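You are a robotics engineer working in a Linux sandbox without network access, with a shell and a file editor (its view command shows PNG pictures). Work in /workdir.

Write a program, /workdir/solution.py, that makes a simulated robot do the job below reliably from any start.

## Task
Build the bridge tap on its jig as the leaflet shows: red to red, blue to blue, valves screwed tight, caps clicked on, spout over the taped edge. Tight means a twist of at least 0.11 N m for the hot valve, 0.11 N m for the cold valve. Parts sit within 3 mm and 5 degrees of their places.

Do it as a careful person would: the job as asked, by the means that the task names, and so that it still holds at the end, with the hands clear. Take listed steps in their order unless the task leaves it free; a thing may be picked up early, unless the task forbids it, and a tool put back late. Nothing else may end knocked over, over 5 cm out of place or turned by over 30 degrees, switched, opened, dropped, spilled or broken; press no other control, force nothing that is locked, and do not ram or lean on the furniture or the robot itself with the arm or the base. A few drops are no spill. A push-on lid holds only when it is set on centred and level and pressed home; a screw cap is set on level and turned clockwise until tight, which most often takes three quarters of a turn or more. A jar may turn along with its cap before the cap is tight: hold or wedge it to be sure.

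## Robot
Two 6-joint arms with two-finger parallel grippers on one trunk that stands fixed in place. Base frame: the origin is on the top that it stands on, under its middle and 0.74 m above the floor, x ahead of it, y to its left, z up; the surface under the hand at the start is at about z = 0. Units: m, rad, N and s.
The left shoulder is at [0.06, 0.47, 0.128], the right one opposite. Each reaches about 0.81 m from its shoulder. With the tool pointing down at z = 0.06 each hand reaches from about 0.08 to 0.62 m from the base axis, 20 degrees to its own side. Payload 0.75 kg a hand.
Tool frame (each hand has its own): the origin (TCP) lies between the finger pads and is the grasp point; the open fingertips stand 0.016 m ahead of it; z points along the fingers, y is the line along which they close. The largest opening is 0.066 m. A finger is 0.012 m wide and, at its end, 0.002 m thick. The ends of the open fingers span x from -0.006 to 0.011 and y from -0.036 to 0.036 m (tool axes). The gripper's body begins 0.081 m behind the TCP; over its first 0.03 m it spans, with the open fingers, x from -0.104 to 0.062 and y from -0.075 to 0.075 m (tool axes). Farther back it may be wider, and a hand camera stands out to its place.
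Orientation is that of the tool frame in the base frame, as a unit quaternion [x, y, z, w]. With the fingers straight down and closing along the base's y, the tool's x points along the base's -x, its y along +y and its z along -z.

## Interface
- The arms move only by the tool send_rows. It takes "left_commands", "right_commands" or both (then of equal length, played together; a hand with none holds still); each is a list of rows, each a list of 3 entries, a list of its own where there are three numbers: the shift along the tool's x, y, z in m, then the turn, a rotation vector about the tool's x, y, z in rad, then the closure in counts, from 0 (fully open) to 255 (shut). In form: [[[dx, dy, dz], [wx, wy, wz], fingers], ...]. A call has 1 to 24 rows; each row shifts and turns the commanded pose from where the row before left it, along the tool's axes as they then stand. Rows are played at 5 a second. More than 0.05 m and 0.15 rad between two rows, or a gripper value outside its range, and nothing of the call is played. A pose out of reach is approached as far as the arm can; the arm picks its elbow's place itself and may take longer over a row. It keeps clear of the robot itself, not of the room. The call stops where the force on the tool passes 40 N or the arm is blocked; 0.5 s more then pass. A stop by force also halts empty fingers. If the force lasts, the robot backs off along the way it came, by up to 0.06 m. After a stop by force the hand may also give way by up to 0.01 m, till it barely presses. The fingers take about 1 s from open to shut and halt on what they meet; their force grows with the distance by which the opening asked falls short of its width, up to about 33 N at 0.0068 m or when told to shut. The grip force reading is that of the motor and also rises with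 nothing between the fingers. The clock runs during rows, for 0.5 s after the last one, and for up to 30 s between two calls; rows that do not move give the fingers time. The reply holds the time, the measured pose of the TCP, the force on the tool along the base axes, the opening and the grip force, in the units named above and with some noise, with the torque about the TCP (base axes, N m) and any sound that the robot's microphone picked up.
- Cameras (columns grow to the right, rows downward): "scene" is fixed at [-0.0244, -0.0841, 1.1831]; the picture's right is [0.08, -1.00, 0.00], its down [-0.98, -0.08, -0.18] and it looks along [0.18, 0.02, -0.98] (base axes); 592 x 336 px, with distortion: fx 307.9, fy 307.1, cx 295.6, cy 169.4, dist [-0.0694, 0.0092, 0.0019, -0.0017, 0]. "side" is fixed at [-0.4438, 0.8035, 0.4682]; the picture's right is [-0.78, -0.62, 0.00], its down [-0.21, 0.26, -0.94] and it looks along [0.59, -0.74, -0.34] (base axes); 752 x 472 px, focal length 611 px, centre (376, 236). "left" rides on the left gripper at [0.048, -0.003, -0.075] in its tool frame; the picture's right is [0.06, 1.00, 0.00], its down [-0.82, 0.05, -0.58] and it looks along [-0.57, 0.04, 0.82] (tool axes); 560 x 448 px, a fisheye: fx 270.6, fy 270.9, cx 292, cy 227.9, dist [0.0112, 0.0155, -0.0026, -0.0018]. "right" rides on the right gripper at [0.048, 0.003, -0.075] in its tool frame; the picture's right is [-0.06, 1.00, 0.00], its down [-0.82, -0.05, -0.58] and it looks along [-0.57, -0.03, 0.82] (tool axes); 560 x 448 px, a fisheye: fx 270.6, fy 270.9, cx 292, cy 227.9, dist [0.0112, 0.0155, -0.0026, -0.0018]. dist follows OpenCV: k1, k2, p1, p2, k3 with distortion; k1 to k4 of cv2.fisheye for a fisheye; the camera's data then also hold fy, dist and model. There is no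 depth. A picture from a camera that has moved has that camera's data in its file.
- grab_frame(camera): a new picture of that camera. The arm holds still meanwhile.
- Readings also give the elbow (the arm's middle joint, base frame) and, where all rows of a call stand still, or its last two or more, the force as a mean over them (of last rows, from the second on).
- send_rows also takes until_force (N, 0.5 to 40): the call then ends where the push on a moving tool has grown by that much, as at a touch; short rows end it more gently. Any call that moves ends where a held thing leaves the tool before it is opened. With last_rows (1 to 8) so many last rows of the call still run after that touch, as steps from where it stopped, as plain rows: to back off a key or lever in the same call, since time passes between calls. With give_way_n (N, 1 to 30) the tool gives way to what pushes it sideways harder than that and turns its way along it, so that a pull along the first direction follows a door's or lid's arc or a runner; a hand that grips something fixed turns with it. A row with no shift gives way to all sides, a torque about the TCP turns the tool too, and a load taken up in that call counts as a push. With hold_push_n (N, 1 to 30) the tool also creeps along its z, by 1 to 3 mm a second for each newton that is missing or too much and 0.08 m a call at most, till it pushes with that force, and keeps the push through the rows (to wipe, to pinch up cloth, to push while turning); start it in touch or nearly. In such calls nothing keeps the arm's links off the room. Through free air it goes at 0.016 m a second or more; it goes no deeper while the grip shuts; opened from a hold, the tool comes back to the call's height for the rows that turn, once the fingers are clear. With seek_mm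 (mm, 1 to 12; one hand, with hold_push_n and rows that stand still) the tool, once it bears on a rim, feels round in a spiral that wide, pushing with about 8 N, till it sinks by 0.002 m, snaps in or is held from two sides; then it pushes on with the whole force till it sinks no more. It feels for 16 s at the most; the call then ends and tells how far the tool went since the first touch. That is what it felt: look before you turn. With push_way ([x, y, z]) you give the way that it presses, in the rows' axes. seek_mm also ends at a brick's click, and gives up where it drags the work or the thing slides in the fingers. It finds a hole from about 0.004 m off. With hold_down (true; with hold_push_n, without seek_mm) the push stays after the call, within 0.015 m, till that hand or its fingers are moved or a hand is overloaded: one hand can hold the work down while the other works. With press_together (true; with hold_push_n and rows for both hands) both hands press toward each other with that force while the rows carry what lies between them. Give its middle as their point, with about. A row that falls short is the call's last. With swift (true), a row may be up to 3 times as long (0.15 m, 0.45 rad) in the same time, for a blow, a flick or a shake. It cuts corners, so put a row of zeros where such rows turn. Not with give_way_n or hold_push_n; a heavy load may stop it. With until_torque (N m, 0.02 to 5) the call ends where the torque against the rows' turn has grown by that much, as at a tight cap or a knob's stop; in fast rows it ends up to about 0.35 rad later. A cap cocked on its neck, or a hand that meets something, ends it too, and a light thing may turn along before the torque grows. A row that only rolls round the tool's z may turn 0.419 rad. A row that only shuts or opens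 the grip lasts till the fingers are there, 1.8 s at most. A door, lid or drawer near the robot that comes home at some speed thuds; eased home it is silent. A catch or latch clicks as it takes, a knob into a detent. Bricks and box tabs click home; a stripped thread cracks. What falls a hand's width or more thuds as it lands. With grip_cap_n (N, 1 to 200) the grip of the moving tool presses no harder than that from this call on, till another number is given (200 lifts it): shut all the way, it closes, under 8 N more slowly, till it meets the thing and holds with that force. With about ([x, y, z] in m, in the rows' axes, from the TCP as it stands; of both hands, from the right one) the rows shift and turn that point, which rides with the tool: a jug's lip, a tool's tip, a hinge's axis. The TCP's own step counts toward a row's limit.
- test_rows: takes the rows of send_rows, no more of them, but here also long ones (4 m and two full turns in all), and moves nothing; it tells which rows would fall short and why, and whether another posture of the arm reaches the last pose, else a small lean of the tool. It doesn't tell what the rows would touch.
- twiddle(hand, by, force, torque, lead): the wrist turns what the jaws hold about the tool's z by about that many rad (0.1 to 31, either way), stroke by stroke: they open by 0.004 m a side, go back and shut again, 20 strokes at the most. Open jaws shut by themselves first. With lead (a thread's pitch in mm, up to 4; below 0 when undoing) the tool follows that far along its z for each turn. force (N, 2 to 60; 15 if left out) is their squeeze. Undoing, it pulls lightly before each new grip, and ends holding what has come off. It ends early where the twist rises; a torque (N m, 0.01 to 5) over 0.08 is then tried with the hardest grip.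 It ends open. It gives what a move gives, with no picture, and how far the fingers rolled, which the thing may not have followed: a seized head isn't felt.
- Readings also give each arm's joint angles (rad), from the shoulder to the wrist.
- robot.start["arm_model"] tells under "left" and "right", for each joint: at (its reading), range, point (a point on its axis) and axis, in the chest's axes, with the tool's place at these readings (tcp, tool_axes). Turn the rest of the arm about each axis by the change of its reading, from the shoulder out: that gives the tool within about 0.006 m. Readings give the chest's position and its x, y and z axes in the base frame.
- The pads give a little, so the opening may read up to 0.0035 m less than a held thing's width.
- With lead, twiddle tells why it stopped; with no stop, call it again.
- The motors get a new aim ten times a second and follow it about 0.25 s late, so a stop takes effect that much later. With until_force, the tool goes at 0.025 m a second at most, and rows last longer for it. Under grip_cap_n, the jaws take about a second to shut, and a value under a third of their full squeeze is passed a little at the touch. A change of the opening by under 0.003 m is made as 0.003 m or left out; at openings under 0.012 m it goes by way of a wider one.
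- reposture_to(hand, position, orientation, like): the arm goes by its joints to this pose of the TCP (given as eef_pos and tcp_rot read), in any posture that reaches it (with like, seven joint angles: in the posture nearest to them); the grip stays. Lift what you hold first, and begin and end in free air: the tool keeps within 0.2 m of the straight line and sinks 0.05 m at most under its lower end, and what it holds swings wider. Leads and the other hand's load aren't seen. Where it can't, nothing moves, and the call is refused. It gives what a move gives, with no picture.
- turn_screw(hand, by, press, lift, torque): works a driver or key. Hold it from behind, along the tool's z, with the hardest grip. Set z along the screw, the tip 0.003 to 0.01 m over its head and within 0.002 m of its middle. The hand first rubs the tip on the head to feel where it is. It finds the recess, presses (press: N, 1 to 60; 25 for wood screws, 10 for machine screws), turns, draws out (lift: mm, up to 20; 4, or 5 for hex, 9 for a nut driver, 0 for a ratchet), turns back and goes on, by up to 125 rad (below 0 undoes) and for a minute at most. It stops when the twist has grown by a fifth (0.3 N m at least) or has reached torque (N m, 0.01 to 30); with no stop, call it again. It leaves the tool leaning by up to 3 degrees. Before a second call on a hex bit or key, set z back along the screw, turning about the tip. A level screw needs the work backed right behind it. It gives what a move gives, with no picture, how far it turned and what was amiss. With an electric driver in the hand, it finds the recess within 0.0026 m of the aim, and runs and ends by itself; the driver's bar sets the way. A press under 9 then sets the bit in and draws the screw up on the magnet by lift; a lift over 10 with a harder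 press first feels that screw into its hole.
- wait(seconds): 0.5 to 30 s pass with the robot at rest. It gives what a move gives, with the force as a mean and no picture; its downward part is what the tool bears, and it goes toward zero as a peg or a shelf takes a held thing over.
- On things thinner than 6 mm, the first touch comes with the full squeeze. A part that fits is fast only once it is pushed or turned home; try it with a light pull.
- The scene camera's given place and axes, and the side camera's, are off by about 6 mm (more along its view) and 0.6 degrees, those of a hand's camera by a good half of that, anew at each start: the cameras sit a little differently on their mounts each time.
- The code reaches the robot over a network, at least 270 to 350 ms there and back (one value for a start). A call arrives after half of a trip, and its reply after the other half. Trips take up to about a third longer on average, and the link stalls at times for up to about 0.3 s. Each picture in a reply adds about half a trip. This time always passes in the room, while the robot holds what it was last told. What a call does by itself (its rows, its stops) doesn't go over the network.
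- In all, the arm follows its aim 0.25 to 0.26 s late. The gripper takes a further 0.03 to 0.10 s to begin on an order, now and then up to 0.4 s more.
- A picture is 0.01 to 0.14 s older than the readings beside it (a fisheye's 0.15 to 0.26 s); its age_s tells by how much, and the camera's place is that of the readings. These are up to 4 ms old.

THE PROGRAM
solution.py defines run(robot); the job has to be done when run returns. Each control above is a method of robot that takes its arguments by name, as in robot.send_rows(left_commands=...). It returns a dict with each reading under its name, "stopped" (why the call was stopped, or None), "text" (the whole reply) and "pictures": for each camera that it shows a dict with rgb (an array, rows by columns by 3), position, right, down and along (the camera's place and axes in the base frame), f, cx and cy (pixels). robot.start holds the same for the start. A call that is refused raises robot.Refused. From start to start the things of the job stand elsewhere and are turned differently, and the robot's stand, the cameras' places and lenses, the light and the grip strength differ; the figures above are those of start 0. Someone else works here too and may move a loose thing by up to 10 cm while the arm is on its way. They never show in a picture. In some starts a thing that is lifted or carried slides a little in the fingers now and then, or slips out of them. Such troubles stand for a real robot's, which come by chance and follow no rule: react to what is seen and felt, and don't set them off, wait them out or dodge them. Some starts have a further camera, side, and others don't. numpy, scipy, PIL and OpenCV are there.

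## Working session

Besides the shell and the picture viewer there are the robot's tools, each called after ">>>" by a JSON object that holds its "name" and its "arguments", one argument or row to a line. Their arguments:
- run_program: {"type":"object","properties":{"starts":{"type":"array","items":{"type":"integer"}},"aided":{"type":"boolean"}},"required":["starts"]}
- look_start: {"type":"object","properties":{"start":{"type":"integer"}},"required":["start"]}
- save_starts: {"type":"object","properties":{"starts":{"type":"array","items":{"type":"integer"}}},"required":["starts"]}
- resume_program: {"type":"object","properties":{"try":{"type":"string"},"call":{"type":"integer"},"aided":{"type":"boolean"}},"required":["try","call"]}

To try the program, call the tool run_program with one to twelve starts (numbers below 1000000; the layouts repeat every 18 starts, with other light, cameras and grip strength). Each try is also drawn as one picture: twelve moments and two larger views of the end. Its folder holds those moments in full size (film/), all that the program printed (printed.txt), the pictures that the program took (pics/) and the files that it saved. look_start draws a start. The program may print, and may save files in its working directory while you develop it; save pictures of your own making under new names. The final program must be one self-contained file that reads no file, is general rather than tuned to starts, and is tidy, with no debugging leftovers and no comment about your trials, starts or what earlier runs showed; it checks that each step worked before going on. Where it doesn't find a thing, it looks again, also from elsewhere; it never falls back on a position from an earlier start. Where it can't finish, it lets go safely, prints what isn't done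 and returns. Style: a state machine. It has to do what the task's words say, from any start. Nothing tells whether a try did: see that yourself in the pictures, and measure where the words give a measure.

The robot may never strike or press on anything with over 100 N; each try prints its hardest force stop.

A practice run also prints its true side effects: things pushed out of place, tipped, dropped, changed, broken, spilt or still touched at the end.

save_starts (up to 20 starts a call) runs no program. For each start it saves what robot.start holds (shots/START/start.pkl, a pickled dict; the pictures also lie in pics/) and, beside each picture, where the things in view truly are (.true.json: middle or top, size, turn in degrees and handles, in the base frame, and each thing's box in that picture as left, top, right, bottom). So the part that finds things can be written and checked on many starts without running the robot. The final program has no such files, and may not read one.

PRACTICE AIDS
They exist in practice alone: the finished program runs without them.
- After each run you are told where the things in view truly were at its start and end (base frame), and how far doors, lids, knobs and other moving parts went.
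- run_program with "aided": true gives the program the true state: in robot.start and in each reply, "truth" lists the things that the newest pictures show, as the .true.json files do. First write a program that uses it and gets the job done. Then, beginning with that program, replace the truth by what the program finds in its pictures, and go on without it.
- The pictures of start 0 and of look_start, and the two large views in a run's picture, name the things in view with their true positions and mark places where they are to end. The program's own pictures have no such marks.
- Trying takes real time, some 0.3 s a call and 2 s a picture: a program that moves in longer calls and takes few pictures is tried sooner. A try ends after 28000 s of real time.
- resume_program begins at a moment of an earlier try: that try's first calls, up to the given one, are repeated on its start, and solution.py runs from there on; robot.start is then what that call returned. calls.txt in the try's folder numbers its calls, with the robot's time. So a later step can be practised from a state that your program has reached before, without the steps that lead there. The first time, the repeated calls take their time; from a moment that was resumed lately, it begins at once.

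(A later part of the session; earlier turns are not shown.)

```bash
cd /workdir && cat src/d_vision.py src/e_arm.py
```

```text
# ---------------------------------------------------------------- pictures, and fitting shapes to them

EDGE_FLOOR = 0.014
DIRECTIONS = 8


class View:
    """One picture with its lens."""

    def __init__(self, picture):
        self.rgb = np.ascontiguousarray(picture["rgb"])
        self.height, self.width = self.rgb.shape[:2]
        self.focal = np.array([picture["f"], picture.get("fy", picture["f"])], float)
        self.centre = np.array([picture["cx"], picture["cy"]], float)
        self.fisheye = picture.get("model") == "fisheye"
        self.dist = np.array(picture.get("dist", np.zeros(5)), float)
        axes = np.array([picture["right"], picture["down"], picture["along"]], float).T
        self.told = frame(picture["position"], Rotation.from_matrix(axes).as_matrix())
        self.pose = self.told
        pixels = self.rgb[::4, ::4].reshape(-1, 3)
        self.ground = np.median(pixels[pixels[:, 1] >= np.percentile(pixels[:, 1], 50)], axis=0).astype(np.float32) + 1
        self.colour = cv2.GaussianBlur(self.rgb.astype(np.float32), (0, 0), 0.7) / self.ground
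        red, green, blue = cv2.split(self.colour)
        self.tones = cv2.merge([(red + 2 * green + blue) / 4, 1.2 * (red - green), 0.7 * (green - blue)])
        rows, columns = np.mgrid[:self.height, :self.width]
        self.usable = (np.minimum(rows, self.height - 1 - rows) > 2) & (np.minimum(columns, self.width - 1 - columns) > 2)
        if self.fisheye:
            self.usable &= np.hypot(columns - self.centre[0], rows - self.centre[1]) < 285
        self._responses = None

    def project(self, points):
        """Pixels of points in the camera's frame."""
        k = self.dist
        if self.fisheye:
            r = np.maximum(np.hypot(points[..., 0], points[..., 1]), 1e-12)
            t = np.arctan2(r, points[..., 2])
            tt = t * t
            plane = points[..., :2] * (t * (1 + tt * (k[0] + tt * (k[1] + tt * (k[2] + tt * k[3])))) / r)[..., None]
        else:
            x, y = np.moveaxis(points[..., :2] / np.maximum(points[..., 2:], 1e-3), -1, 0)
            rr = np.minimum(x * x + y * y, 3)
            gain = 1 + rr * (k[0] + rr * (k[1] + rr * k[4]))
            plane = np.stack([x * gain + 2 * k[2] * x * y + k[3] * (rr + 2 * x * x),
                              y * gain + 2 * k[3] * x * y + k[2] * (rr + 2 * y * y)], -1)
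        return plane * self.focal + self.centre

    def ray(self, pixel):
        """The direction of a pixel in the camera's frame."""
        wanted = (np.asarray(pixel, float) - self.centre) / self.focal
        guess = wanted.copy()
        for _ in range(6):
            size = np.maximum(np.linalg.norm(guess, axis=-1, keepdims=True), 1e-9)
            way = np.concatenate([guess, size / np.tan(size) if self.fisheye else np.ones_like(size)], -1)
            guess = guess + wanted - (self.project(way) - self.centre) / self.focal
        return unit(way)

    def sees(self, pixels):
        index = np.rint(pixels).astype(int)
        return self.usable[index[..., 1].clip(0, self.height - 1), index[..., 0].clip(0, self.width - 1)]

    def sample(self, image, pixels):
        pixels = pixels.astype(np.float32)
        return cv2.remap(image, pixels[..., 0], pixels[..., 1], cv2.INTER_LINEAR, borderMode=cv2.BORDER_REPLICATE)

    def responses(self):
        """How much each pixel looks like an edge, for each of a few directions."""
        if self._responses is None:
            gx, gy = (cv2.Scharr(self.tones, -1, *order, scale=1 / 32) for order in ((1, 0), (0, 1)))
            xx, xy, yy = (gx * gx).sum(2), (gx * gy).sum(2), (gy * gy).sum(2)
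            angles = np.arange(DIRECTIONS) * np.pi / DIRECTIONS
            across = [np.sqrt(np.maximum(c * c * xx + 2 * c * s * xy + s * s * yy, 0))
                      for c, s in zip(np.cos(angles).tolist(), np.sin(angles).tolist())]
            self._responses = []
            for i in range(DIRECTIONS):
                clear = np.maximum(across[i] - across[(i + DIRECTIONS // 2) % DIRECTIONS], 0)
                level = clear * clear / (clear * clear + (1.5 * EDGE_FLOOR) ** 2)
                self._responses.append(np.where(self.usable, level, np.float32(0.2)))
        return self._responses


class Contour:
    """The edge points of a shape that a view should show, with the shape at a pose in the camera's frame."""

    def __init__(self, view, shape, pose, screens=()):
        rows = shape.visible_edges(inverse(pose)[:3, 3])
        seen = apply(pose, rows[:, :3])
        pixels = view.project(seen)
        tangent = view.project(seen + 1e-4 * rows[:, 3:6] @ pose[:3, :3].T) - pixels
        scale = 1e-4 * view.focal[0] / np.linalg.norm(seen, axis=1)
        keep = view.sees(pixels) & (np.linalg.norm(tangent, axis=1) > 0.15 * scale)
        self.share = keep.sum() / max(len(keep), 1)
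        for screen, place in screens:
            back = inverse(place)
            lifted = apply(back @ pose, rows[:, :3] + GAP * rows[:, 6:9])
            keep[keep] = ~screen.hides(lifted[keep], back[:3, 3])
        self.points, self.pixels, self.weights = rows[keep, :3], pixels[keep], rows[keep, 9]
        self.tangents = unit(tangent[keep])
        self.normals = self.tangents[:, ::-1] * [1, -1]

    def nearest_edges(self, view, reach):
        """For each point, the offset of the likeliest edge across it and how clear that edge is (0 to 1)."""
        steps = np.arange(-np.ceil(reach) - 1.5, np.ceil(reach) + 1.75, 0.5)
        line = self.pixels[:, None] + steps[:, None] * self.normals[:, None]
        left, middle, right = (view.sample(view.tones, line + k * self.tangents[:, None]) for k in (-1, 0, 1))
        tones = (left + middle + right) / 3
        across = np.linalg.norm(tones[:, 2:] - tones[:, :-2], axis=2)
        along = np.linalg.norm(right - left, axis=2)[:, 1:-1] / 2
        before, here, after = across[:, :-2], across[:, 1:-1], across[:, 2:]
        offsets = steps[2:-2] + 0.25 * (before - after) / np.minimum(before - 2 * here + after, -1e-9)
        clear = np.maximum(here - along[:, 1:-1], 0)
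        level = clear ** 2 / (clear ** 2 + EDGE_FLOOR ** 2) * (here >= before) * (here > after) * view.sees(line[:, 2:-2])
        offsets = np.where(level > 0, offsets, reach)
        best = (level * (clear + 1e-9) ** 0.25 * np.exp(-np.square(offsets / reach))).argmax(1)
        index = np.arange(len(best))
        return offsets[index, best], level[index, best]


class Fit:
    """A shape's pose in the camera's frame, how well the edges agree (0 to 1), and what the picture alone fixes."""

    def __init__(self, pose, score=0.0, count=0, information=None, surprise=0.0):
        self.pose, self.score, self.count, self.surprise = pose, score, count, surprise
        self.information = np.zeros((6, 6)) if information is None else information


def fit_shape(view, shape, guess, doubt, start=None, reaches=(4, 2.5, 1.5, 1.2), screens=()):
    """Moves a shape onto the picture's edges; doubt is the covariance of the guess, in the shape's own frame."""
    pose = guess if start is None else start
    prior = np.linalg.inv(doubt)
    for reach in reaches:
        contour = Contour(view, shape, pose, screens)
        if len(contour.points) < 12:
            return Fit(pose)
        offsets, level = contour.nearest_edges(view, reach)
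        seen = apply(pose, contour.points)
        slope = np.stack([((view.project(seen + 1e-5 * axis) - contour.pixels) * contour.normals).sum(1) / 1e-5
                          for axis in pose[:3, :3].T], 1)
        jacobian = np.hstack([slope, np.cross(contour.points, slope)])
        strayed = twist_of(inverse(guess) @ pose)
        step = np.zeros(6)
        for width in (1.0, 0.6, 0.4, 0.4):
            error = offsets - jacobian @ step
            weights = contour.weights * level / (1 + np.square(error / (width * reach))) ** 2
            information = (jacobian.T * weights) @ jacobian
            step = np.linalg.solve(information + prior, (jacobian.T * weights) @ offsets - prior @ strayed)
        pose = pose @ nudge(step)
    agree = level * np.exp(-0.5 * np.square((offsets - jacobian @ step) / 0.7))
    strayed = twist_of(inverse(guess) @ pose)
    return Fit(pose, float(agree @ contour.weights / contour.weights.sum()), len(agree), information,
               float(np.sqrt(strayed @ prior @ strayed)))


def slide_shape(view, shape, pose, radius, peaks=1, screens=()):
    """Slides a shape's outline over the picture; gives the best scores, each with the pose swung to that place."""
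    contour = Contour(view, shape, pose, screens)
    if len(contour.points) < 12:
        return []
    responses = view.responses()
    radius = int(radius)
    total = np.zeros((2 * radius + 1, 2 * radius + 1), np.float32)
    bins = np.rint(np.arctan2(contour.normals[:, 1], contour.normals[:, 0]) / np.pi * DIRECTIONS).astype(int) % DIRECTIONS
    chosen = np.unique(np.linspace(0, len(bins) - 1, 160).astype(int))
    for i in chosen:
        x, y = np.rint(contour.pixels[i]).tolist()
        total += float(contour.weights[i]) * cv2.getRectSubPix(responses[bins[i]], total.shape, (x, y))
    total /= contour.weights[chosen].sum()
    middle = contour.pixels.mean(0)
    found = []
    for _ in range(peaks):
        y, x = np.unravel_index(total.argmax(), total.shape)
        old, new = view.ray(np.array([middle, middle + [x - radius, y - radius]]))
        found.append((float(total[y, x]), frame(rotation=turn(np.cross(old, new))) @ pose))
        total[max(y - 3, 0):y + 4, max(x - 3, 0):x + 4] = 0
    return found


# ---------------------------------------------------------------- the arm's geometry and the room

JOINT_LOW = np.array([-3.0, -1.75, 0.38, -2.3, 0.25, -2.97])
JOINT_HIGH = np.array([3.0, 1.17, 2.7, 2.3, 2.14, 2.97])
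UPPER_ARM = np.array([0.0595, 0.0, 0.3])
FOREARM = 0.3
WRIST_TO_TOOL = 0.1998
FULL_OPENING = 0.066
FINGERS_DOWN = np.diag([-1.0, 1.0, -1.0, 1.0])


def spins(angles, axis):
    matrices = np.zeros((len(angles), 3, 3))
    a, b = (axis + 1) % 3, (axis + 2) % 3
    matrices[:, axis, axis] = 1
    matrices[:, a, a] = matrices[:, b, b] = np.cos(angles)
    matrices[:, b, a] = np.sin(angles)
    matrices[:, a, b] = -matrices[:, b, a]
    return matrices


class Linkage:
    """One six-joint arm, elbow up."""

    def __init__(self, model, chest):
        self.shoulder = np.array(model["point"][1]) + chest
        self.sense = np.sign(model["axis"][0][2])

    def links(self, joints):
        """Elbow, wrist, tool place and tool axes for rows of joint angles."""
        q = np.atleast_2d(joints).T
        axes = spins(self.sense * q[0], 2) @ spins(q[1], 1)
        elbow = self.shoulder + axes @ UPPER_ARM
        axes = axes @ spins(q[2], 1)
        wrist = elbow + FOREARM * axes[:, :, 2]
        axes = axes @ spins(self.sense * q[3], 2) @ spins(q[4], 1) @ spins(self.sense * q[5], 2)
        return elbow, wrist, wrist + WRIST_TO_TOOL * axes[:, :, 2], axes

    def forward(self, joints):
        _, _, place, axes = self.links(joints)
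        return frame(place[0], axes[0])

    def solve(self, pose):
        """Joint angles for a tool pose, or for an array of them; a pose out of reach gives a straight elbow."""
        poses = pose.reshape(-1, 4, 4)
        x, y, z = (poses[:, :3, 3] - WRIST_TO_TOOL * poses[:, :3, 2] - self.shoulder).T
        upper, crook = length(UPPER_ARM), np.arctan2(UPPER_ARM[0], UPPER_ARM[2])
        bend = np.arccos(np.clip((x * x + y * y + z * z - upper ** 2 - FOREARM ** 2) / (2 * upper * FOREARM), -1, 1))
        lean = np.arctan2(np.hypot(x, y), z) - np.arctan2(FOREARM * np.sin(bend), upper + FOREARM * np.cos(bend))
        swing = np.arctan2(y, x)
        rest = (spins(swing, 2) @ spins(lean + bend, 1)).transpose(0, 2, 1) @ poses[:, :3, :3]
        joints = [self.sense * swing, lean - crook, bend + crook, self.sense * np.arctan2(rest[:, 1, 2], rest[:, 0, 2]),
                  np.arccos(np.clip(rest[:, 2, 2], -1, 1)), self.sense * np.arctan2(rest[:, 2, 1], -rest[:, 2, 0])]
        return np.stack(joints, 1).reshape(*pose.shape[:-2], 6)


def joint_margin(joints):
    return np.minimum(joints - JOINT_LOW, JOINT_HIGH - joints).min(-1)


def tool_pose(place, yaw, tilt=0.0, roll=0.0):
    """Fingers down, then tilted to point toward the yaw's way; with no roll the camera is on the side behind."""
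    return frame(place) @ about_z(yaw) @ about_y(-tilt) @ FINGERS_DOWN @ about_z(roll)


def hand_balls(opening):
    """Balls (x, y, z, radius) that fill the hand, in the tool's frame."""
    half = opening / MM / 2
    balls = [(52, 0, -80, 15), (30, 0, -85, 16), (-78, 0, -120, 30), (-48, 0, -122, 20), (0, 0, -135, 42), (0, 0, -170, 36)]
    for sign in (1, -1):
        balls += [(x, sign * (half + y), z, r) for x, y, z, r in (
            (6, 1.5, 13.5, 2.5), (0, 1.5, 13.5, 2.5), (7, 4, 6, 3.5), (-1.5, 4, 6, 3.5), (7, 6.5, -3, 5), (-3, 6.5, -3, 5),
            (8, 10, -16, 7), (-6, 10, -16, 7), (9, 14, -32, 10), (-8, 14, -32, 10), (14, 17, -52, 13), (-10, 17, -52, 14),
            (0, 18, -70, 18))]
        balls += [(x, sign * y, -98, 19) for x in (-14, 14) for y in (25, 57)]
    balls = np.array(balls)
    balls[:, 3] += 0.04 * (13.5 - balls[:, 2]).clip(0, 110)
    return balls * MM


class Room:
    """Obstacles by their owners: boxes and cylinders, each as a pose, half sizes and whether it is round."""

    def __init__(self):
        self.things = {}

    def put(self, owner, pieces, pose=np.eye(4)):
        self.things[owner] = [(inverse(pose @ place), half, is_round) for place, half, is_round in pieces]

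    def drop(self, owner):
        self.things.pop(owner, None)

    def gaps(self, balls, without=(), horizon=0.05):
        """The least distance to any obstacle, up to the horizon, for each row of balls."""
        least = np.full(len(balls), horizon)
        if not len(balls):
            return least
        middles = balls[:, :, :3].mean(1)
        spans = (np.linalg.norm(balls[:, :, :3] - middles[:, None], axis=2) + balls[:, :, 3]).max(1)
        for piece in (piece for owner, pieces in self.things.items() if owner not in without for piece in pieces):
            near = distance_to(piece, middles) - spans < least
            least[near] = np.minimum(least[near], (distance_to(piece, balls[near, :, :3]) - balls[near, :, 3]).min(1))
        return least


def distance_to(piece, points):
    back, half, is_round = piece
    local = np.abs(apply(back, points))
    if is_round:
        local[..., 0], local[..., 1] = np.hypot(local[..., 0], local[..., 1]), 0
    out = local - half
    return np.sqrt(np.square(np.maximum(out, 0)).sum(-1)) + np.minimum(out.max(-1), 0)
```

```bash
cd /workdir && cat src/f_hand.py src/g_calibration.py src/h_sight.py
```

```text
# ---------------------------------------------------------------- one hand: calibration, moving, looking

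JOINT_PLAY = np.array([2.0, 21.0, 6.5, 1.8, 3.3, 1.3]) * 1e-3
JOINT_JERK = np.array([2.0, 3.5, 3.5, 2.0, 2.2, 2.5]) * 1e-3
JOINT_SETS = [[j for j in range(6) if bits >> j & 1] for bits in range(64)]
EASE = 0.6
ERROR_SPREAD = np.array([8, 8, 8, 60, 35, 40, 3, 3, 5, 5, 5, 5, 1.5, 1.5, 2, 4, 4, 1]) * 1e-3
JOINT_SWEEP = np.array([0.5, 0.5, 0.4, 0.2, 0.22, 0.15])
RAISE = np.array([0, 1.0, 0, 0, 0, 0])
TRAVEL_GAP = 0.022
STILL = [[0.0, 0.0, 0.0], [0.0, 0.0, 0.0]]


class Trouble(Exception):
    """A step did not go as planned."""


class Hand:
    """An arm with its gripper and camera. Poses given to it and taken from it are true ones, in the base frame.

    The errors are six joint offsets, a twist of the camera on its mount and a twist of the arm's foot.
    The lead is how far each motor's aim lies ahead of its joint, within the play that friction leaves."""

    def __init__(self, robot, side, room):
        self.robot, self.side, self.room = robot, side, room
        self.reply = {name: value for name, value in robot.start.items() if name != "pictures"}
        self.linkage = Linkage(robot.start["arm_model"][side], np.array(robot.start["chest position"]))
        self.joints = self.read_joints()
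        self.given_mount = inverse(self.linkage.forward(self.joints)) @ View(robot.start["pictures"][side]).told
        self.errors = np.zeros(18)
        self.lead = np.zeros(6)
        self.closure = 0
        self.load = []
        self.sounds = []

    def read(self, name):
        return np.array(self.reply[f"{self.side}_{name}"], float)

    def read_joints(self):
        """The joint angles as read, refined by the finer reading of the tool's place."""
        joints = np.delete(self.read("joint angles"), 2)
        places = self.linkage.links(joints + np.vstack([np.zeros(6), 1e-6 * np.eye(6)]))[2]
        return joints + np.linalg.pinv((places[1:] - places[0]).T / 1e-6, rcond=0.1) @ (self.read("eef_pos") - places[0])

    def foot(self, errors):
        return frame(self.linkage.shoulder) @ nudge(errors[12:]) @ frame(-self.linkage.shoulder)

    def pose_at(self, joints, errors=None):
        errors = self.errors if errors is None else errors
        return self.foot(errors) @ self.linkage.forward(joints + errors[:6])

    def camera_at(self, joints, errors):
        return self.pose_at(joints, errors) @ self.given_mount @ nudge(errors[6:12])

    def joints_for(self, pose):
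        return self.linkage.solve(inverse(self.foot(self.errors)) @ pose) - self.errors[:6]

    @property
    def pose(self):
        return self.pose_at(self.joints)

    @property
    def mount(self):
        return self.given_mount @ nudge(self.errors[6:12])

    @property
    def opening(self):
        return float(self.read("grip_width"))

    def gaps(self, joints, opening, load=(), without=(), room=None):
        """How far the arm, the hand and its load stay from the room and from the upper arm, for rows of joint angles."""
        elbow, wrist, place, axes = self.linkage.links(joints + self.errors[:6])
        local = np.vstack([hand_balls(opening), *load])
        hand = local[:, :3] @ axes.transpose(0, 2, 1) + place[:, None]
        forearm = np.stack([elbow + share * (wrist - elbow) for share in np.linspace(0, 1, 7)], 1)
        upper = np.stack([elbow + share * (self.linkage.shoulder - elbow) for share in (0.2, 0.4, 0.6, 0.8)], 1)
        own = np.linalg.norm(hand[:, :, None] - upper[:, None], axis=3).min(2) - local[:, 3] - 0.055
        centres = apply(self.foot(self.errors), np.concatenate([hand, forearm, upper[:, :2]], 1))
        radii = np.broadcast_to(np.r_[local[:, 3], np.full(9, 0.036)], centres.shape[:2])
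        return np.minimum((room or self.room).gaps(np.dstack([centres, radii]), without), own.min(1))

    @property
    def play(self):
        reach = length((self.linkage.links(self.joints)[1][0] - self.linkage.shoulder)[:2])
        return JOINT_PLAY * [1, min(0.1 + 2.4 * reach, 1), 1, 1, 1, 1]

    def note(self, joints, aim):
        self.joints = joints
        self.lead = np.clip(aim - joints, -self.play, self.play)

    def call(self, control, aim=None, **arguments):
        """Uses one of the robot's controls and takes in the readings; gives the reason of a stop, or None."""
        aim = self.joints + self.lead if aim is None else aim
        self.reply = getattr(self.robot, control)(**arguments)
        self.sounds.append(str(self.reply.get("heard", "")))
        joints = self.read_joints()
        self.note(joints, joints if self.reply["stopped"] or "hold_push_n" in arguments else aim)
        return self.reply["stopped"]

    def send(self, rows, aim=None, **options):
        return self.call("send_rows", aim, **{f"{self.side}_commands": [[*row, self.closure] for row in rows]}, **options)

    def follow(self, path, rest=1, **options):
        """Plays joint angles, one set a row, each motor aiming ahead by its play; then eases the aim off."""
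        play, first = self.play, self.joints
        aims, lead, last = [self.joints + self.lead], self.lead, self.joints
        for joints in path:
            share = np.minimum(np.abs(joints - last) / (0.05 * play + 3e-4), 1) ** 2
            lead, last = lead + share * (np.sign(joints - last) * play - lead), joints
            aims.append(joints + lead)
        if rest:
            lead = np.clip(lead, -EASE * play, EASE * play)
            aims += [aims[-1]] * rest + [last + lead]
        steps = [aims[0]]
        for aim in aims[1:]:
            step = twist_of(inverse(self.linkage.forward(steps[-1])) @ self.linkage.forward(aim))
            count = int(max(length(step[:3]) / 0.044, length(step[3:]) / 0.14)) + 1
            steps += list(np.linspace(steps[-1], aim, count + 1)[1:])
        poses = [self.linkage.forward(aim) for aim in steps]
        rows = [twist_of(inverse(a) @ b).reshape(2, 3).tolist() for a, b in zip(poses, poses[1:])]
        for chunk in np.array_split(np.arange(len(rows)), (len(rows) + 23) // 24):
            stop = self.send([rows[i] for i in chunk], steps[chunk[-1] + 1], **options)
            if stop:
                return stop
        self.lead = np.where((self.joints - first) * np.sign(last - first) > 2.5e-3, lead, self.lead)
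        return None

    def line(self, start, goal, step):
        """Joint angles along a straight line of the tool."""
        way = twist_of(inverse(start) @ goal)
        count = int(max(length(way[:3]) / step, length(way[3:]) / min(5 * step, 0.12))) + 1
        return np.array([self.joints_for(start @ nudge(way * (i + 1) / count)) for i in range(count)])

    def glide(self, goal, step=0.02, **options):
        path = self.line(self.pose, goal, step)
        if joint_margin(path[-1]) < -0.06 or np.abs(np.diff(np.vstack([self.joints, path]), axis=0)).max() > 0.8:
            raise Trouble(f"the {self.side} arm cannot go straight to its goal")
        return self.follow(path, **options)

    def leg(self, start, end, step):
        """Joint angles from start to end, so many that no part of the hand moves much more than the step."""
        travel = length((end - start) * JOINT_SWEEP)
        return np.linspace(start, end, int(travel / step) + 2)

    def route(self, goal, care):
        """Corners of a way to these joint angles that keeps clear of the room, the farther the more care, or None."""
        ends = np.array([self.joints, goal])
        end_gaps = self.gaps(ends, self.opening, self.load)

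        def free(a, b):
            joints = self.leg(a, b, 0.012)
            away = np.linalg.norm((joints[:, None] - ends) * JOINT_SWEEP, axis=2)
            needed = np.minimum((np.minimum(end_gaps * care, end_gaps) - 1.5 * MM + 0.08 * care * away).min(1), TRAVEL_GAP * care)
            return joint_margin(joints[1:-1]).min(initial=0) >= min(joint_margin(ends).min(), 0) and bool(
                (self.gaps(joints, self.opening, self.load) >= needed).all())

        def ways_out(end):
            pose = self.pose_at(end)
            lifted = [self.joints_for(shift(z=rise) @ pose) for rise in (0.04, 0.09)]
            lifted += [self.joints_for(pose @ shift(z=-back)) for back in (0.04, 0.09)]
            firsts = [[]] + [[joints] for joints in lifted if joint_margin(joints) > 0 and free(end, joints)]
            raised = [first + [(first or [end])[0] - angle * RAISE] for first in firsts for angle in (0.15, 0.35, 0.6)]
            return firsts + [way for way in raised if joint_margin(way[-1]) > 0 and free(([end] + way)[-2], way[-1])]

        if free(*ends):
            return list(ends)
        outs, ins = ways_out(ends[0]), ways_out(ends[1])
        ways = [([ends[0], *out], [*into[::-1], ends[1]]) for out in outs for into in ins]
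        ways.sort(key=lambda way: np.linalg.norm(np.diff(way[0] + way[1], axis=0) * JOINT_SWEEP, axis=1).sum())
        for out, into in ways:
            if free(out[-1], into[0]):
                return out + into
        chance = np.random.default_rng(len(ways))
        for _ in range(120):
            out, into = ways[chance.integers(len(ways))]
            via = (out[-1] + into[0]) / 2 - 0.3 * RAISE + chance.normal(size=6) * [0.4, 0.4, 0.4, 0.5, 0.4, 1.0]
            if joint_margin(via) > 0 and free(out[-1], via) and free(via, into[0]):
                return out + [via] + into
        return None

    def travel(self, goal, rest=1):
        """Goes to a pose on a free way, starting and ending gently."""
        joints = self.joints_for(goal)
        cares = (1.0, 0.6, 0.35) if joint_margin(joints) > -0.03 else ()
        corners = next(filter(None, (self.route(joints, care) for care in cares)), None)
        if corners is None:
            raise Trouble(f"the {self.side} arm finds no free way")
        path = []
        for start, end in zip(corners, corners[1:]):
            shares = np.linspace(0, 1, len(self.leg(start, end, 0.036)) + 1)[1:]
            path += list(start + (shares - 0.09 * np.sin(2 * np.pi * shares))[:, None] * (end - start))
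        stop = self.follow(path, rest)
        if stop or length(self.pose[:3, 3] - goal[:3, 3]) > 0.03:
            raise Trouble(f"the {self.side} arm did not arrive ({stop or 'it fell short'})")

    def correction(self, goal, point, tolerance):
        """The joint changes that bring a point of the tool nearest to where the goal has it. A joint jerks as it
        breaks free, so only those move that do more good than harm. The tolerance is in mm and degrees."""
        weights = 1 / (np.array(tolerance)[[0, 0, 1, 2, 2, 3]] * ([MM] * 3 + [DEG] * 3))

        def miss(joints):
            pose = self.pose_at(joints)
            return weights * np.r_[apply(goal, point) - apply(pose, point), turn_vector(goal[:3, :3] @ pose[:3, :3].T)]

        error = miss(self.joints)
        slopes = np.stack([(error - miss(self.joints + 1e-6 * way)) / 1e-6 for way in np.eye(6)], 1)
        best, least = np.zeros(6), error @ error - 0.5
        for moved in JOINT_SETS[1:]:
            change = np.zeros(6)
            change[moved] = np.linalg.lstsq(slopes[:, moved], error, rcond=None)[0]
            cost = np.square(error - slopes @ change).sum() + np.square(slopes * JOINT_JERK)[:, moved].sum()
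            if cost < least:
                best, least = change, cost
        return best

    def settle(self, goal, point, tolerance, tries=4):
        """Corrects what friction has left; gives what is still missing at that point of the tool."""
        for _ in range(tries):
            change = self.correction(goal, point, tolerance)
            count = int(length(change * JOINT_SWEEP) / 0.005) + 1
            if not change.any() or self.follow(np.linspace(self.joints, self.joints + change, count + 1)[1:]):
                break
        return apply(goal, point) - apply(self.pose, point)

    def roll(self, angle, step, **options):
        """Turns the tool about its own axis, by a step a row."""
        count = int(np.ceil(abs(angle) / step - 1e-6))
        for chunk in np.array_split(np.arange(count), (count + 23) // 24) if count > 0 else ():
            stop = self.send([[[0.0, 0.0, 0.0], [0.0, 0.0, angle / count]]] * len(chunk), **options)
            if stop:
                return stop
        return None

    def press(self, force, **options):
        """Pushes straight down with a force."""
        return self.send([STILL] * 7, hold_push_n=force, push_way=(-self.pose[2, :3]).tolist(), **options)

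    def set_opening(self, width, **options):
        self.closure = int(np.clip(round(255 * (1 - width / FULL_OPENING)), 0, 255))
        return self.send([STILL], **options)

    def look(self):
        """A new picture of the hand's camera, with the fingers' roots blanked out."""
        view = View(self.robot.grab_frame(camera=self.side)["pictures"][self.side])
        self.note(self.linkage.solve(view.told @ inverse(self.given_mount)), self.joints + self.lead)
        view.joints, view.opening, view.pose = self.joints, self.opening, self.pose @ self.mount
        view.screens = [(finger_shape(self.opening + FINGER_SHADE), inverse(self.mount))]
        blank = np.zeros(view.usable.shape, np.uint8)
        for sign in (1, -1):
            corners = np.array([(x, sign * (y + self.opening / MM / 2), z) for x, z in FINGER_ROOT for y in (2, 17, 32, 50)])
            pixels = view.project(apply(inverse(self.mount), corners * MM))
            cv2.fillConvexPoly(blank, cv2.convexHull(np.rint(pixels).astype(np.int32)), 1)
        view.usable &= blank == 0
        return view


FINGER_SHADE = -0.4 * MM
FINGER_ROOT = [(21, -37), (28, -42), (31, -52), (25, -70), (-25, -48), (-25, -70)]


# ---------------------------------------------------------------- calibration on the jig

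def root_of(information):
    values, vectors = np.linalg.eigh(information)
    return (vectors * np.sqrt(np.maximum(values, 0))).T


def loosened(information, slack):
    """An information matrix with some covariance added."""
    return np.linalg.inv(np.linalg.inv(information + np.linalg.inv(spread(100, 30))) + slack)


class Calibration:
    """Finds the jig's place and each arm's errors from the pictures in which the jig and the fingers were fitted."""

    def __init__(self, hands, jig):
        self.hands, self.first_guess, self.jig = hands, jig, jig
        self.sightings = {hand: [] for hand in hands}
        self.mounts = {hand: [] for hand in hands}
        self.values = np.zeros(3 + 18 * len(hands))
        self.spreads = np.concatenate([[0.015, 0.015, 0.05]] + [ERROR_SPREAD] * len(hands))

    def add_fingers(self, hand, view):
        shape, guess = finger_shape(view.opening), inverse(hand.mount)
        moves = [shift(x * MM, y * MM, z * MM) for x in (-4, 0, 4) for y in (-4, 0, 4) for z in range(-12, 13, 4)]
        start = max((hit for move in moves for hit in slide_shape(view, shape, move @ guess, 6)), key=lambda hit: hit[0])[1]
        doubt = carry(hand.mount) @ spread(5, 0.3) @ carry(hand.mount).T
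        fit = fit_shape(view, shape, guess, doubt, start, (6, 4, 3, 2, 1.5))
        if fit.score > 0.7:
            self.mounts[hand].append((inverse(fit.pose), root_of(loosened(fit.information, spread(0.5, 0.3)))))

    def add_jig(self, hand, view, shape):
        guess = inverse(view.pose) @ self.jig
        rolls, depths, radius = ((-9, -6, -3, 0, 3, 6, 9), (-24, -12, 0, 12, 24), 60) if len(self.sightings[hand]) < 2 \
            else ((-2, 0, 2), (-10, 0, 10), 30)
        hits = [hit for roll in rolls for depth in depths
                for hit in slide_shape(view, shape, about_z(roll * DEG) @ shift(z=depth * MM) @ guess, radius, 1, view.screens)]
        fits = [fit_shape(view, shape, start, spread(30, 5), None, (9, 7, 5, 4, 3, 2, 1.5), view.screens)
                for _, start in sorted(hits, key=lambda hit: -hit[0])[:3]]
        fit = max(fits, key=lambda fit: fit.score, default=Fit(guess))
        if fit.score > 0.68 and fit.count > 90:
            self.sightings[hand].append((view.joints, fit.pose, root_of(loosened(fit.information, spread(0.3, 0.08)))))
            self.solve()
        return fit

    def residuals(self, hand, place, errors):
        jig = shift(place[0], place[1]) @ self.first_guess @ about_z(place[2])
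        rows = [root @ twist_of(inverse(hand.camera_at(joints, errors) @ seen) @ jig)
                for joints, seen, root in self.sightings[hand]]
        rows += [root @ twist_of(mount @ inverse(hand.given_mount @ nudge(errors[6:12]))) for mount, root in self.mounts[hand]]
        return np.array(rows).reshape(-1, 6)

    def solve(self):
        for _ in range(3):
            matrix, vector = np.diag(self.spreads ** -2), -self.values / self.spreads ** 2
            for k, hand in enumerate(self.hands):
                index = np.r_[0:3, 3 + 18 * k:21 + 18 * k]
                values = self.values[index]
                rows = self.residuals(hand, values[:3], values[3:])
                slopes = np.stack([(self.residuals(hand, v[:3], v[3:]) - rows).ravel() / 1e-6
                                   for v in values + 1e-6 * np.eye(21)], 1)
                misfit = np.square(rows).sum(1)
                weights = np.repeat(1 / (1 + misfit / (20 + 3 * np.median(misfit))), 6) if len(rows) else np.zeros(0)
                matrix[np.ix_(index, index)] += (slopes.T * weights) @ slopes
                vector[index] -= (slopes.T * weights) @ rows.ravel()
            self.values = self.values + np.linalg.solve(matrix, vector)
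        self.jig = shift(*self.values[:2]) @ self.first_guess @ about_z(self.values[2])
        for k, hand in enumerate(self.hands):
            hand.errors = self.values[3 + 18 * k:21 + 18 * k].copy()


# ---------------------------------------------------------------- measuring a part whose place is roughly known

def doubt_about(pivot, pose, shifts, turns):
    """A covariance in a shape's own frame, from standard deviations along and about the axes of a pivot."""
    matrix = carry(inverse(pose) @ pivot)
    return matrix @ spread(np.array(shifts), np.array(turns)) @ matrix.T


def search_shape(view, shape, guess, doubt, radius, starts=None, screens=()):
    """The best fit of a shape near a guess in the camera's frame, sliding it up to so many pixels first."""
    screens = [*view.screens, *screens]
    hits = [hit for start in starts or [guess] for hit in slide_shape(view, shape, start, radius, 2, screens)]
    fits = [fit_shape(view, shape, guess, doubt, start, (5, 3.5, 2.5, 1.5, 1.2), screens)
            for _, start in sorted(hits, key=lambda hit: -hit[0])[:3]]
    return max(fits, key=lambda fit: fit.score - 0.004 * fit.surprise ** 2, default=Fit(guess))


def sight_resting(view, part, stray=8):
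    """Fits a part that rests on the table or on its board; gives its pose in the base frame and the fit."""
    kind, back = part.kind, inverse(view.pose)
    pivot = frame(apply(part.pose, kind.middle))
    lean, rise = {VALVE: (3, 1.5), SPOUT: (1.5, 1.5)}.get(kind, (0.3, 0.7))
    doubt = doubt_about(pivot, part.pose, (stray, stray, rise), (lean, lean, 8))
    yaws = (-16, -8, 0, 8, 16) if kind in (VALVE, HANDLE) else (-3, 0, 3) if kind.symmetry else (0,)
    starts = [back @ pivot @ about_z(yaw * DEG) @ inverse(pivot) @ part.pose for yaw in yaws]
    radius = 2.5 * stray * MM * view.focal[0] / length(apply(back, pivot[:3, 3]))
    fit = search_shape(view, kind.shape, back @ part.pose, doubt, radius, starts)
    return view.pose @ fit.pose, fit


def sight_held(view, hand, part, held):
    """Fits the part between the fingers; gives its pose in the tool's frame and the fit."""
    back = inverse(hand.mount)
    doubt = doubt_about(frame(PINCH), held, (2.5, 0.6, 2.5), (1.5, 5, 3))
    starts = [back @ frame(PINCH) @ about_y(angle * DEG) @ frame(-PINCH) @ held for angle in (-10, -5, 0, 5, 10)]
    fit = search_shape(view, part.kind.shape, back @ held, doubt, 18, starts)
    return hand.mount @ fit.pose, fit


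def sight_assembly(view, shape, pose, site, screens=()):
    """Fits the jig with what is on it; gives its pose in the base frame as seen from here, and the fit."""
    doubt = doubt_about(site, pose, (1.2, 1.2, 0.8), (0.15, 0.15, 0.15))
    fit = search_shape(view, shape, inverse(view.pose) @ pose, doubt, 6, screens=screens)
    return view.pose @ fit.pose, fit


def sight_seated(view, kind, seat, rises, screens):
    """Fits a part that is on its seat, or stuck above it by one of the rises; gives its pose in the base frame and the fit."""
    back = inverse(view.pose)
    yaws = {VALVE: (-20, 0, 20), HANDLE: range(-40, 45, 10), SPOUT: range(-12, 13, 4)}.get(kind, (0,))
    doubt = doubt_about(seat, seat, (0.7, 0.7, 4), (2, 2, 0.5 if kind is BODY else 10))
    fits = [search_shape(view, kind.shape, back @ shift(z=rise) @ seat, doubt, 4,
                         [back @ shift(z=rise) @ seat @ about_z(yaw * DEG) for yaw in yaws], screens) for rise in rises]
    fit = max(fits, key=lambda fit: fit.score - 0.004 * fit.surprise ** 2 + 0.08 * (fit is fits[0]))
    return view.pose @ fit.pose, fit
```

```bash
cd /workdir && cat src/i_grasp.py; cat dev/lib.py dev/util.py
```

```text
# ---------------------------------------------------------------- choosing a hand, a grasp and a way

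PINCH = np.array([0.0032, 0.0, 0.012])
PLAY_ROOMS = {0.015: 0.0, 0.008: 1.0, 0.004: 3.0}
STAND_OFF = 0.045
RELAY_PRICE = 3.0


class Pinch:
    """A way to hold a part: across its axis, at a height where it is that wide (mm).

    The fingers come from one of the azimuths, tilted off the axis by one of the tilts, each of which has a price.
    The grips are the tool's poses in the part's frame, by tilt, by the side that the camera is on, and by azimuth."""

    def __init__(self, height, width, tilts, azimuths=range(0, 360, 15)):
        self.height, self.width = height * MM, width * MM
        self.prices = np.array(list(tilts.values()))[:, None] + [0, 0.3]
        self.grips = np.array([[[tool_pose(UP * MM * (height + 4 * (height < 12) * np.sin(tilt * DEG)), azimuth * DEG, tilt * DEG, roll)
                                 @ frame(-PINCH) for azimuth in azimuths] for roll in (0, np.pi)] for tilt in tilts])


FLAT_TILTS = {0: 0.0, 10: 0.1, 20: 0.5, 30: 1.5, 40: 4.0}
PINCHES = {
    FLANGE: [Pinch(6, 50, FLAT_TILTS)],
    BODY: [Pinch(75, 31, {0: 0.0, 10: 0.1, 20: 0.3, 30: 0.7, 40: 2.0, 50: 3.5})],
    VALVE: [Pinch(23, 21, {45: 0.0, 55: 0.3, 65: 1.0, 90: 0.0, 105: 0.3, 120: 0.6, 135: 1.0}),
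            Pinch(46, 7.8, {60: 4.0, 75: 3.5, 90: 3.0, 105: 3.5, 120: 4.0}, range(0, 360, 8))],
    SHROUD: [Pinch(9, 32, FLAT_TILTS)],
    HANDLE: [Pinch(8.5, 21, FLAT_TILTS, range(45, 360, 90))],
    CAP: [Pinch(7, 19, FLAT_TILTS)],
    RING: [Pinch(6, 31, FLAT_TILTS)],
    SPOUT: [Pinch(52, 21, {45: 1.0, 55: 0.3, 65: 0.0, 75: 0.0}, range(0, 360, 10))]}


def grasp_prices(hand, part, pinch, pose, rise=0.04, hosts=()):
    """Prices by play room and grip for a part at a pose, from which it is lifted by the rise; infinite where it won't do."""
    room = hand.room
    tools = pose @ pinch.grips.reshape(-1, 4, 4)
    joints = hand.joints_for(np.array([tools, shift(z=rise) @ tools, tools @ shift(z=-STAND_OFF)]))
    margin = joint_margin(joints).min(0)
    good = np.nonzero((margin > 0.01) & (tools[:, 2, 2] < -0.2) & (np.ptp(joints, axis=0).max(1) < 0.8))[0]
    alone = Room()
    alone.put(part, part.kind.pieces, pose)
    good = good[hand.gaps(joints[0, good], pinch.width + max(PLAY_ROOMS), room=alone) > 0]
    prices = np.full((len(PLAY_ROOMS), len(tools)), np.inf)
    for k, (play_room, extra) in enumerate(PLAY_ROOMS.items()):
        opening, clear = pinch.width + play_room, good
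        for i in (0, 2):
            clear = clear[hand.gaps(joints[i, clear], opening, without=[part]) > 0]
        gaps = np.min([hand.gaps(joints[i, clear], opening, without=(part, "table", *hosts)) for i in (0, 1)], axis=0)
        prices[k, clear] = (2.5 * np.exp(-margin[clear] / 0.12) + 3 * np.exp(-gaps / 0.006) + np.where(gaps > 0, extra, np.inf)
                            + np.abs(joints[0, clear]) @ [0, 0, 0, 0.2, 0, 0.1] + 12 * np.square(tools[clear, 2, 1]))
        if prices.min() < 2:
            break
    return prices.reshape(-1, *pinch.grips.shape[:3])


class Move:
    """One hand takes a part with one grip and sets it at a goal; the part's symmetry makes that the other grip there."""

    def __init__(self, hand, kind, pinch, taking, setting, goal, final=True):
        start, end = taking.min(0), setting.min(0)
        if kind.symmetry == 2 * np.pi:
            start = end = np.maximum(start, end)
        totals = start.min(2) + end.min(2) + pinch.prices
        index = np.unravel_index(totals.argmin(), totals.shape)
        first, last = (*index, start[index].argmin()), (*index, end[index].argmin())
        self.hand, self.pinch, self.goal, self.price, self.final = hand, pinch, goal, totals[index], final
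        self.grip, self.goal_grip = pinch.grips[first], pinch.grips[last]
        self.opening, self.goal_opening = (pinch.width + list(PLAY_ROOMS)[prices[(slice(None), *at)].argmin()]
                                           for prices, at in ((taking, first), (setting, last)))


def cheapest(moves):
    return min(moves, key=lambda move: move.price)


def resting_poses(kind):
    """Ways to set a part down on the table."""
    if kind is VALVE:
        return [about_z(yaw * DEG) @ shift(-0.03, 0, 0.0095) @ about_y(90 * DEG) for yaw in range(0, 360, 45)]
    return [about_z(yaw * DEG) for yaw in {BODY: range(0, 360, 45), HANDLE: (0, 45), SPOUT: ()}.get(kind, (0,))]


def free_spots(room, part):
    """Poses on the table with room all round, those between the arms first."""
    grid = [(x, y) for x in np.arange(0.1, 0.52, 0.035) for y in np.arange(-0.35, 0.36, 0.035)]
    poses = np.array([shift(x, y) @ rest for x, y in grid for rest in resting_poses(part.kind)]).reshape(-1, 4, 4)
    balls = part.kind.balls
    points = balls[:, :3] @ poses[:, :3, :3].transpose(0, 2, 1) + poses[:, None, :3, 3]
    gaps = room.gaps(np.dstack([points, np.zeros(points.shape[:2])]), (part, "table"))
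    far = np.hypot(poses[:, 0, 3] - 0.06, np.abs(poses[:, 1, 3]) + 0.47)
    return [poses[i] for i in np.argsort(far - 2 * gaps) if gaps[i] > 0.022]


def plan_move(hands, part, seat, entry, hosts):
    """The next move for a part: onto its seat, or else to a spot from which a hand can bring it there."""
    kind, pinches = part.kind, PINCHES[part.kind]
    main = pinches[0]
    taking = {(hand, pinch): grasp_prices(hand, part, pinch, part.pose) for hand in hands for pinch in pinches}
    seating = {hand: grasp_prices(hand, part, main, seat, entry + 0.03, hosts) for hand in hands}
    best = cheapest(Move(hand, kind, main, taking[hand, main], seating[hand], seat) for hand in hands)
    least = RELAY_PRICE + min((prices.min((0, 3)) + pinch.prices).min() for (_, pinch), prices in taking.items()) \
        + min((prices.min((0, 3)) + main.prices).min() for prices in seating.values())
    ways = [way for way, prices in taking.items() if np.isfinite(prices).any()]
    for count, spot in enumerate(free_spots(hands[0].room, part)[:400] if best.price > least + 1 else ()):
        there = {(hand, pinch): grasp_prices(hand, part, pinch, spot) for hand, pinch in taking if pinch is main or (hand, pinch) in ways}
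        first = cheapest(Move(hand, kind, pinch, taking[hand, pinch], there[hand, pinch], spot, False) for hand, pinch in ways)
        first.price += RELAY_PRICE + cheapest(Move(hand, kind, main, there[hand, main], seating[hand], seat) for hand in hands).price
        best = cheapest([best, first])
        if best.price < least + 1.5 + 0.03 * count:
            break
    if not np.isfinite(best.price):
        raise Trouble(f"no hand can bring the {kind.name} to its place")
    return best


def plan_descent(hands, place, opening):
    """A hand that reaches a place with its fingers straight down, its pose there, and a shift that takes it clear."""
    plans = []
    for hand in hands:
        outward = np.arctan2(*(place - hand.linkage.shoulder)[1::-1])
        for swing in (0, -25 * DEG, 25 * DEG):
            goal = tool_pose(place, outward + swing)
            for back, up in ((0, 0.055), (0.02, 0.05), (0.04, 0.04), (0.05, 0.025), (0.06, 0.012)):
                way_out = frame(turn(UP * (outward + swing)) @ [-back, 0, up])
                path = hand.line(shift(z=0.006) @ goal, way_out @ goal, 0.005)
                margin, gap = joint_margin(path).min(), hand.gaps(path, opening).min()
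                if margin > 0 and gap > 0:
                    plans.append((min(margin, 0.3) + 10 * min(gap, 0.005) - back - 0.1 * abs(swing), hand, goal, way_out))
    if not plans:
        raise Trouble("no hand reaches the part from above")
    return max(plans, key=lambda plan: plan[0])[1:]
import glob as _g
for _f in sorted(_g.glob('/workdir/src/[a-z]_*.py')):
    exec(compile(open(_f).read(),_f,'exec'),globals())
from util import *
import time
np.set_printoptions(precision=3,suppress=True,linewidth=200)
def overlay(view,items,k=3,box=None,gamma=0.8,pad=14):
    cs=[Contour(view,it[0],it[1],it[2] if len(it)>2 else ()) for it in items]
    if box is None:
        a=np.vstack([c.pixels for c in cs]+[np.zeros((0,2))])
        if not len(a): a=np.array([[280,200.]])
        box=[*(a.min(0)-pad).clip(0).astype(int),*(a.max(0)+pad).astype(int)]
    x0,y0,x1,y1=box
    im=zoom((255*(view.rgb[y0:y1,x0:x1]/255.)**gamma).astype(np.uint8),k)
    for c in cs:
        for p in c.pixels:
            q=((p-[x0,y0]+0.5)*k-0.5)
            cv2.circle(im,(int(round(q[0])),int(round(q[1]))),1 if k>2 else 0,(0,255,0),-1)
    return im
def dark_mask(v):
    g=cv2.GaussianBlur(v.rgb,(0,0),1.5).astype(float);m=(g.max(2)<85)&(g.max(2)-g.min(2)<22)
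    m=cv2.morphologyEx(m.astype(np.uint8),cv2.MORPH_OPEN,np.ones((7,7),np.uint8))
    n,lab=cv2.connectedComponents(m);keep=np.unique(lab[-60:][m[-60:]>0])
    m=np.isin(lab,keep)
    v.usable&=cv2.dilate(m.astype(np.uint8),np.ones((7,7),np.uint8))==0
def refine_dims(build,D,obs,free,iters=4,reach=2.0,prior=2.0,verbose=True):
    """obs: list of dict(view,pose,doubt,guess[,screens]); joint Gauss-Newton with poses eliminated"""
    D=np.array(D,float);D0=D.copy()
    for it in range(iters):
        S=build(D);Sd=[]
        for j in free:
            E=D.copy();E[j]+=0.002;Sd.append(build(E))
        H=np.eye(len(free))/prior**2;g=-(D-D0)[free]/prior**2;sc=[]
        for o in obs:
            v=o['view'];f=fit_shape(v,S,o['guess'],o['doubt'],start=o['pose'],reaches=(reach,1.5),screens=o.get('screens',()));o['pose']=X=f.pose;o['fit']=f;sc.append(f.score)
            eye=inverse(X)[:3,3];rows=S.edges(eye);c=Contour(v,S,X,o.get('screens',()))
            if len(c.points)<12: continue
            idx=[np.abs(rows[:,:3]-p).sum(1).argmin() for p in c.points]
            off,lev=c.nearest_edges(v,reach);seen=apply(X,c.points)
            slope=np.stack([((v.project(seen+1e-5*a)-c.pixels)*c.normals).sum(1)/1e-5 for a in X[:3,:3].T],1)
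            Jp=np.hstack([slope,np.cross(c.points,slope)]);Jd=[]
            for s2 in Sd:
                r2=s2.edges(eye)
                Jd.append(((r2[idx,:3]-c.points)*slope).sum(1)/0.002 if len(r2)==len(rows) else np.zeros(len(idx)))
            Jd=np.array(Jd).T
            w=c.weights*lev/(1+(off/(0.5*reach))**2)**2
            P=np.linalg.inv(o['doubt']);st=twist_of(inverse(o['guess'])@X)
            A=(Jp.T*w)@Jp+P;B=(Jp.T*w)@Jd;gp=(Jp.T*w)@off-P@st
            H+=(Jd.T*w)@Jd-B.T@np.linalg.solve(A,B);g+=(Jd.T*w)@off-B.T@np.linalg.solve(A,gp)
        D[free]+=1.4*np.linalg.solve(H,g)
        if verbose and (it in(0,iters-2,iters-1)): print(np.round(D,2).tolist(),'score %.3f'%np.mean(sc))
    if verbose: print(' sd',np.round(np.sqrt(np.diag(np.linalg.inv(H))),2).tolist())
    return D
def V(e):
    p=dict(e['pic']);p['rgb']=cv2.imdecode(np.frombuffer(p['png'],np.uint8),1);v=View(p);v.pose=e.get('pose',v.told);v.entry=e
    v.screens=[(finger_shape(e['opening']-0.0004),inverse(e['mount']))] if 'mount' in e else []
    return v
import os,json
if os.path.exists('/workdir/my/a.png'): os.remove('/workdir/my/a.png')
def shot_truth(n):
    T={}
    for f in _g.glob(f'/workdir/shots/{n%18}/pics/*.true.json'):
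        j=json.load(open(f))
        for t in (j if isinstance(j,list) else j['things']): T[(t['name'],tuple(t['centre']))]=t
    return list(T.values())
import cv2,numpy as np,pickle,glob
def load(run): return pickle.load(open(glob.glob(f'/workdir/runs/{run:03d}_*/log.pkl')[0],'rb'))
def tile(ims,n,name='a'):
    h=max(i.shape[0] for i in ims);w=max(i.shape[1] for i in ims)
    ims=[np.pad(i,((0,h-i.shape[0]),(0,w-i.shape[1]),(0,0))) for i in ims]
    while len(ims)%n: ims.append(np.zeros_like(ims[0]))
    cv2.imwrite(f'/workdir/my/{name}.png',np.vstack([np.hstack(ims[i:i+n]) for i in range(0,len(ims),n)])[:,:,::-1])
def zoom(im,k): return cv2.resize(np.ascontiguousarray(im),None,fx=k,fy=k,interpolation=cv2.INTER_CUBIC)
def project(pic,P,pos=None,R=None):
    if pos is None: pos=np.array(pic['position']);R=np.array([pic['right'],pic['down'],pic['along']]).T
    c=(np.atleast_2d(P)-pos)@R
    m=pic.get('model');fy=pic.get('fy',pic['f'])
    if m=='fisheye':
        r=np.hypot(c[:,0],c[:,1]);t=np.arctan2(r,c[:,2]);k=pic['dist'];t2=t*t
        s=t*(1+t2*(k[0]+t2*(k[1]+t2*(k[2]+t2*k[3]))))/np.maximum(r,1e-9);x,y=c[:,0]*s,c[:,1]*s
    else:
        x,y=c[:,0]/c[:,2],c[:,1]/c[:,2]
        if m=='radial':
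            k1,k2,p1,p2,k3=pic['dist'];r2=x*x+y*y;g=1+r2*(k1+r2*(k2+r2*k3))
            x,y=x*g+2*p1*x*y+p2*(r2+2*x*x),y*g+p1*(r2+2*y*y)+2*p2*x*y
    return np.stack([pic['f']*x+pic['cx'],fy*y+pic['cy']],1)
def loadrun(run,s): return pickle.load(open(f'/workdir/runs/{run:03d}_start{s}/log.pkl','rb'))
def plane_view(pic,O,ex,ey,w,h,res,pos=None,R=None,grid=0.01):
    a,b=np.meshgrid((np.arange(w)-w/2)*res,(np.arange(h)-h/2)*res)
    P=np.array(O)+a.reshape(-1,1)*np.array(ex)+b.reshape(-1,1)*np.array(ey)
    u=project(pic,P,pos,R).reshape(h,w,2).astype(np.float32)
    im=cv2.remap(pic['rgb'],u[...,0],u[...,1],cv2.INTER_CUBIC)
    if grid:
        for k in range(-40,41):
            x=int(round(w/2+k*grid/res));y=int(round(h/2+k*grid/res));c=(0,255,0) if k%5==0 else (0,120,255)
            if 0<=x<w: im[::(2 if k%5==0 else 6),x]=c
            if 0<=y<h: im[y,::(2 if k%5==0 else 6)]=c
    return im
```

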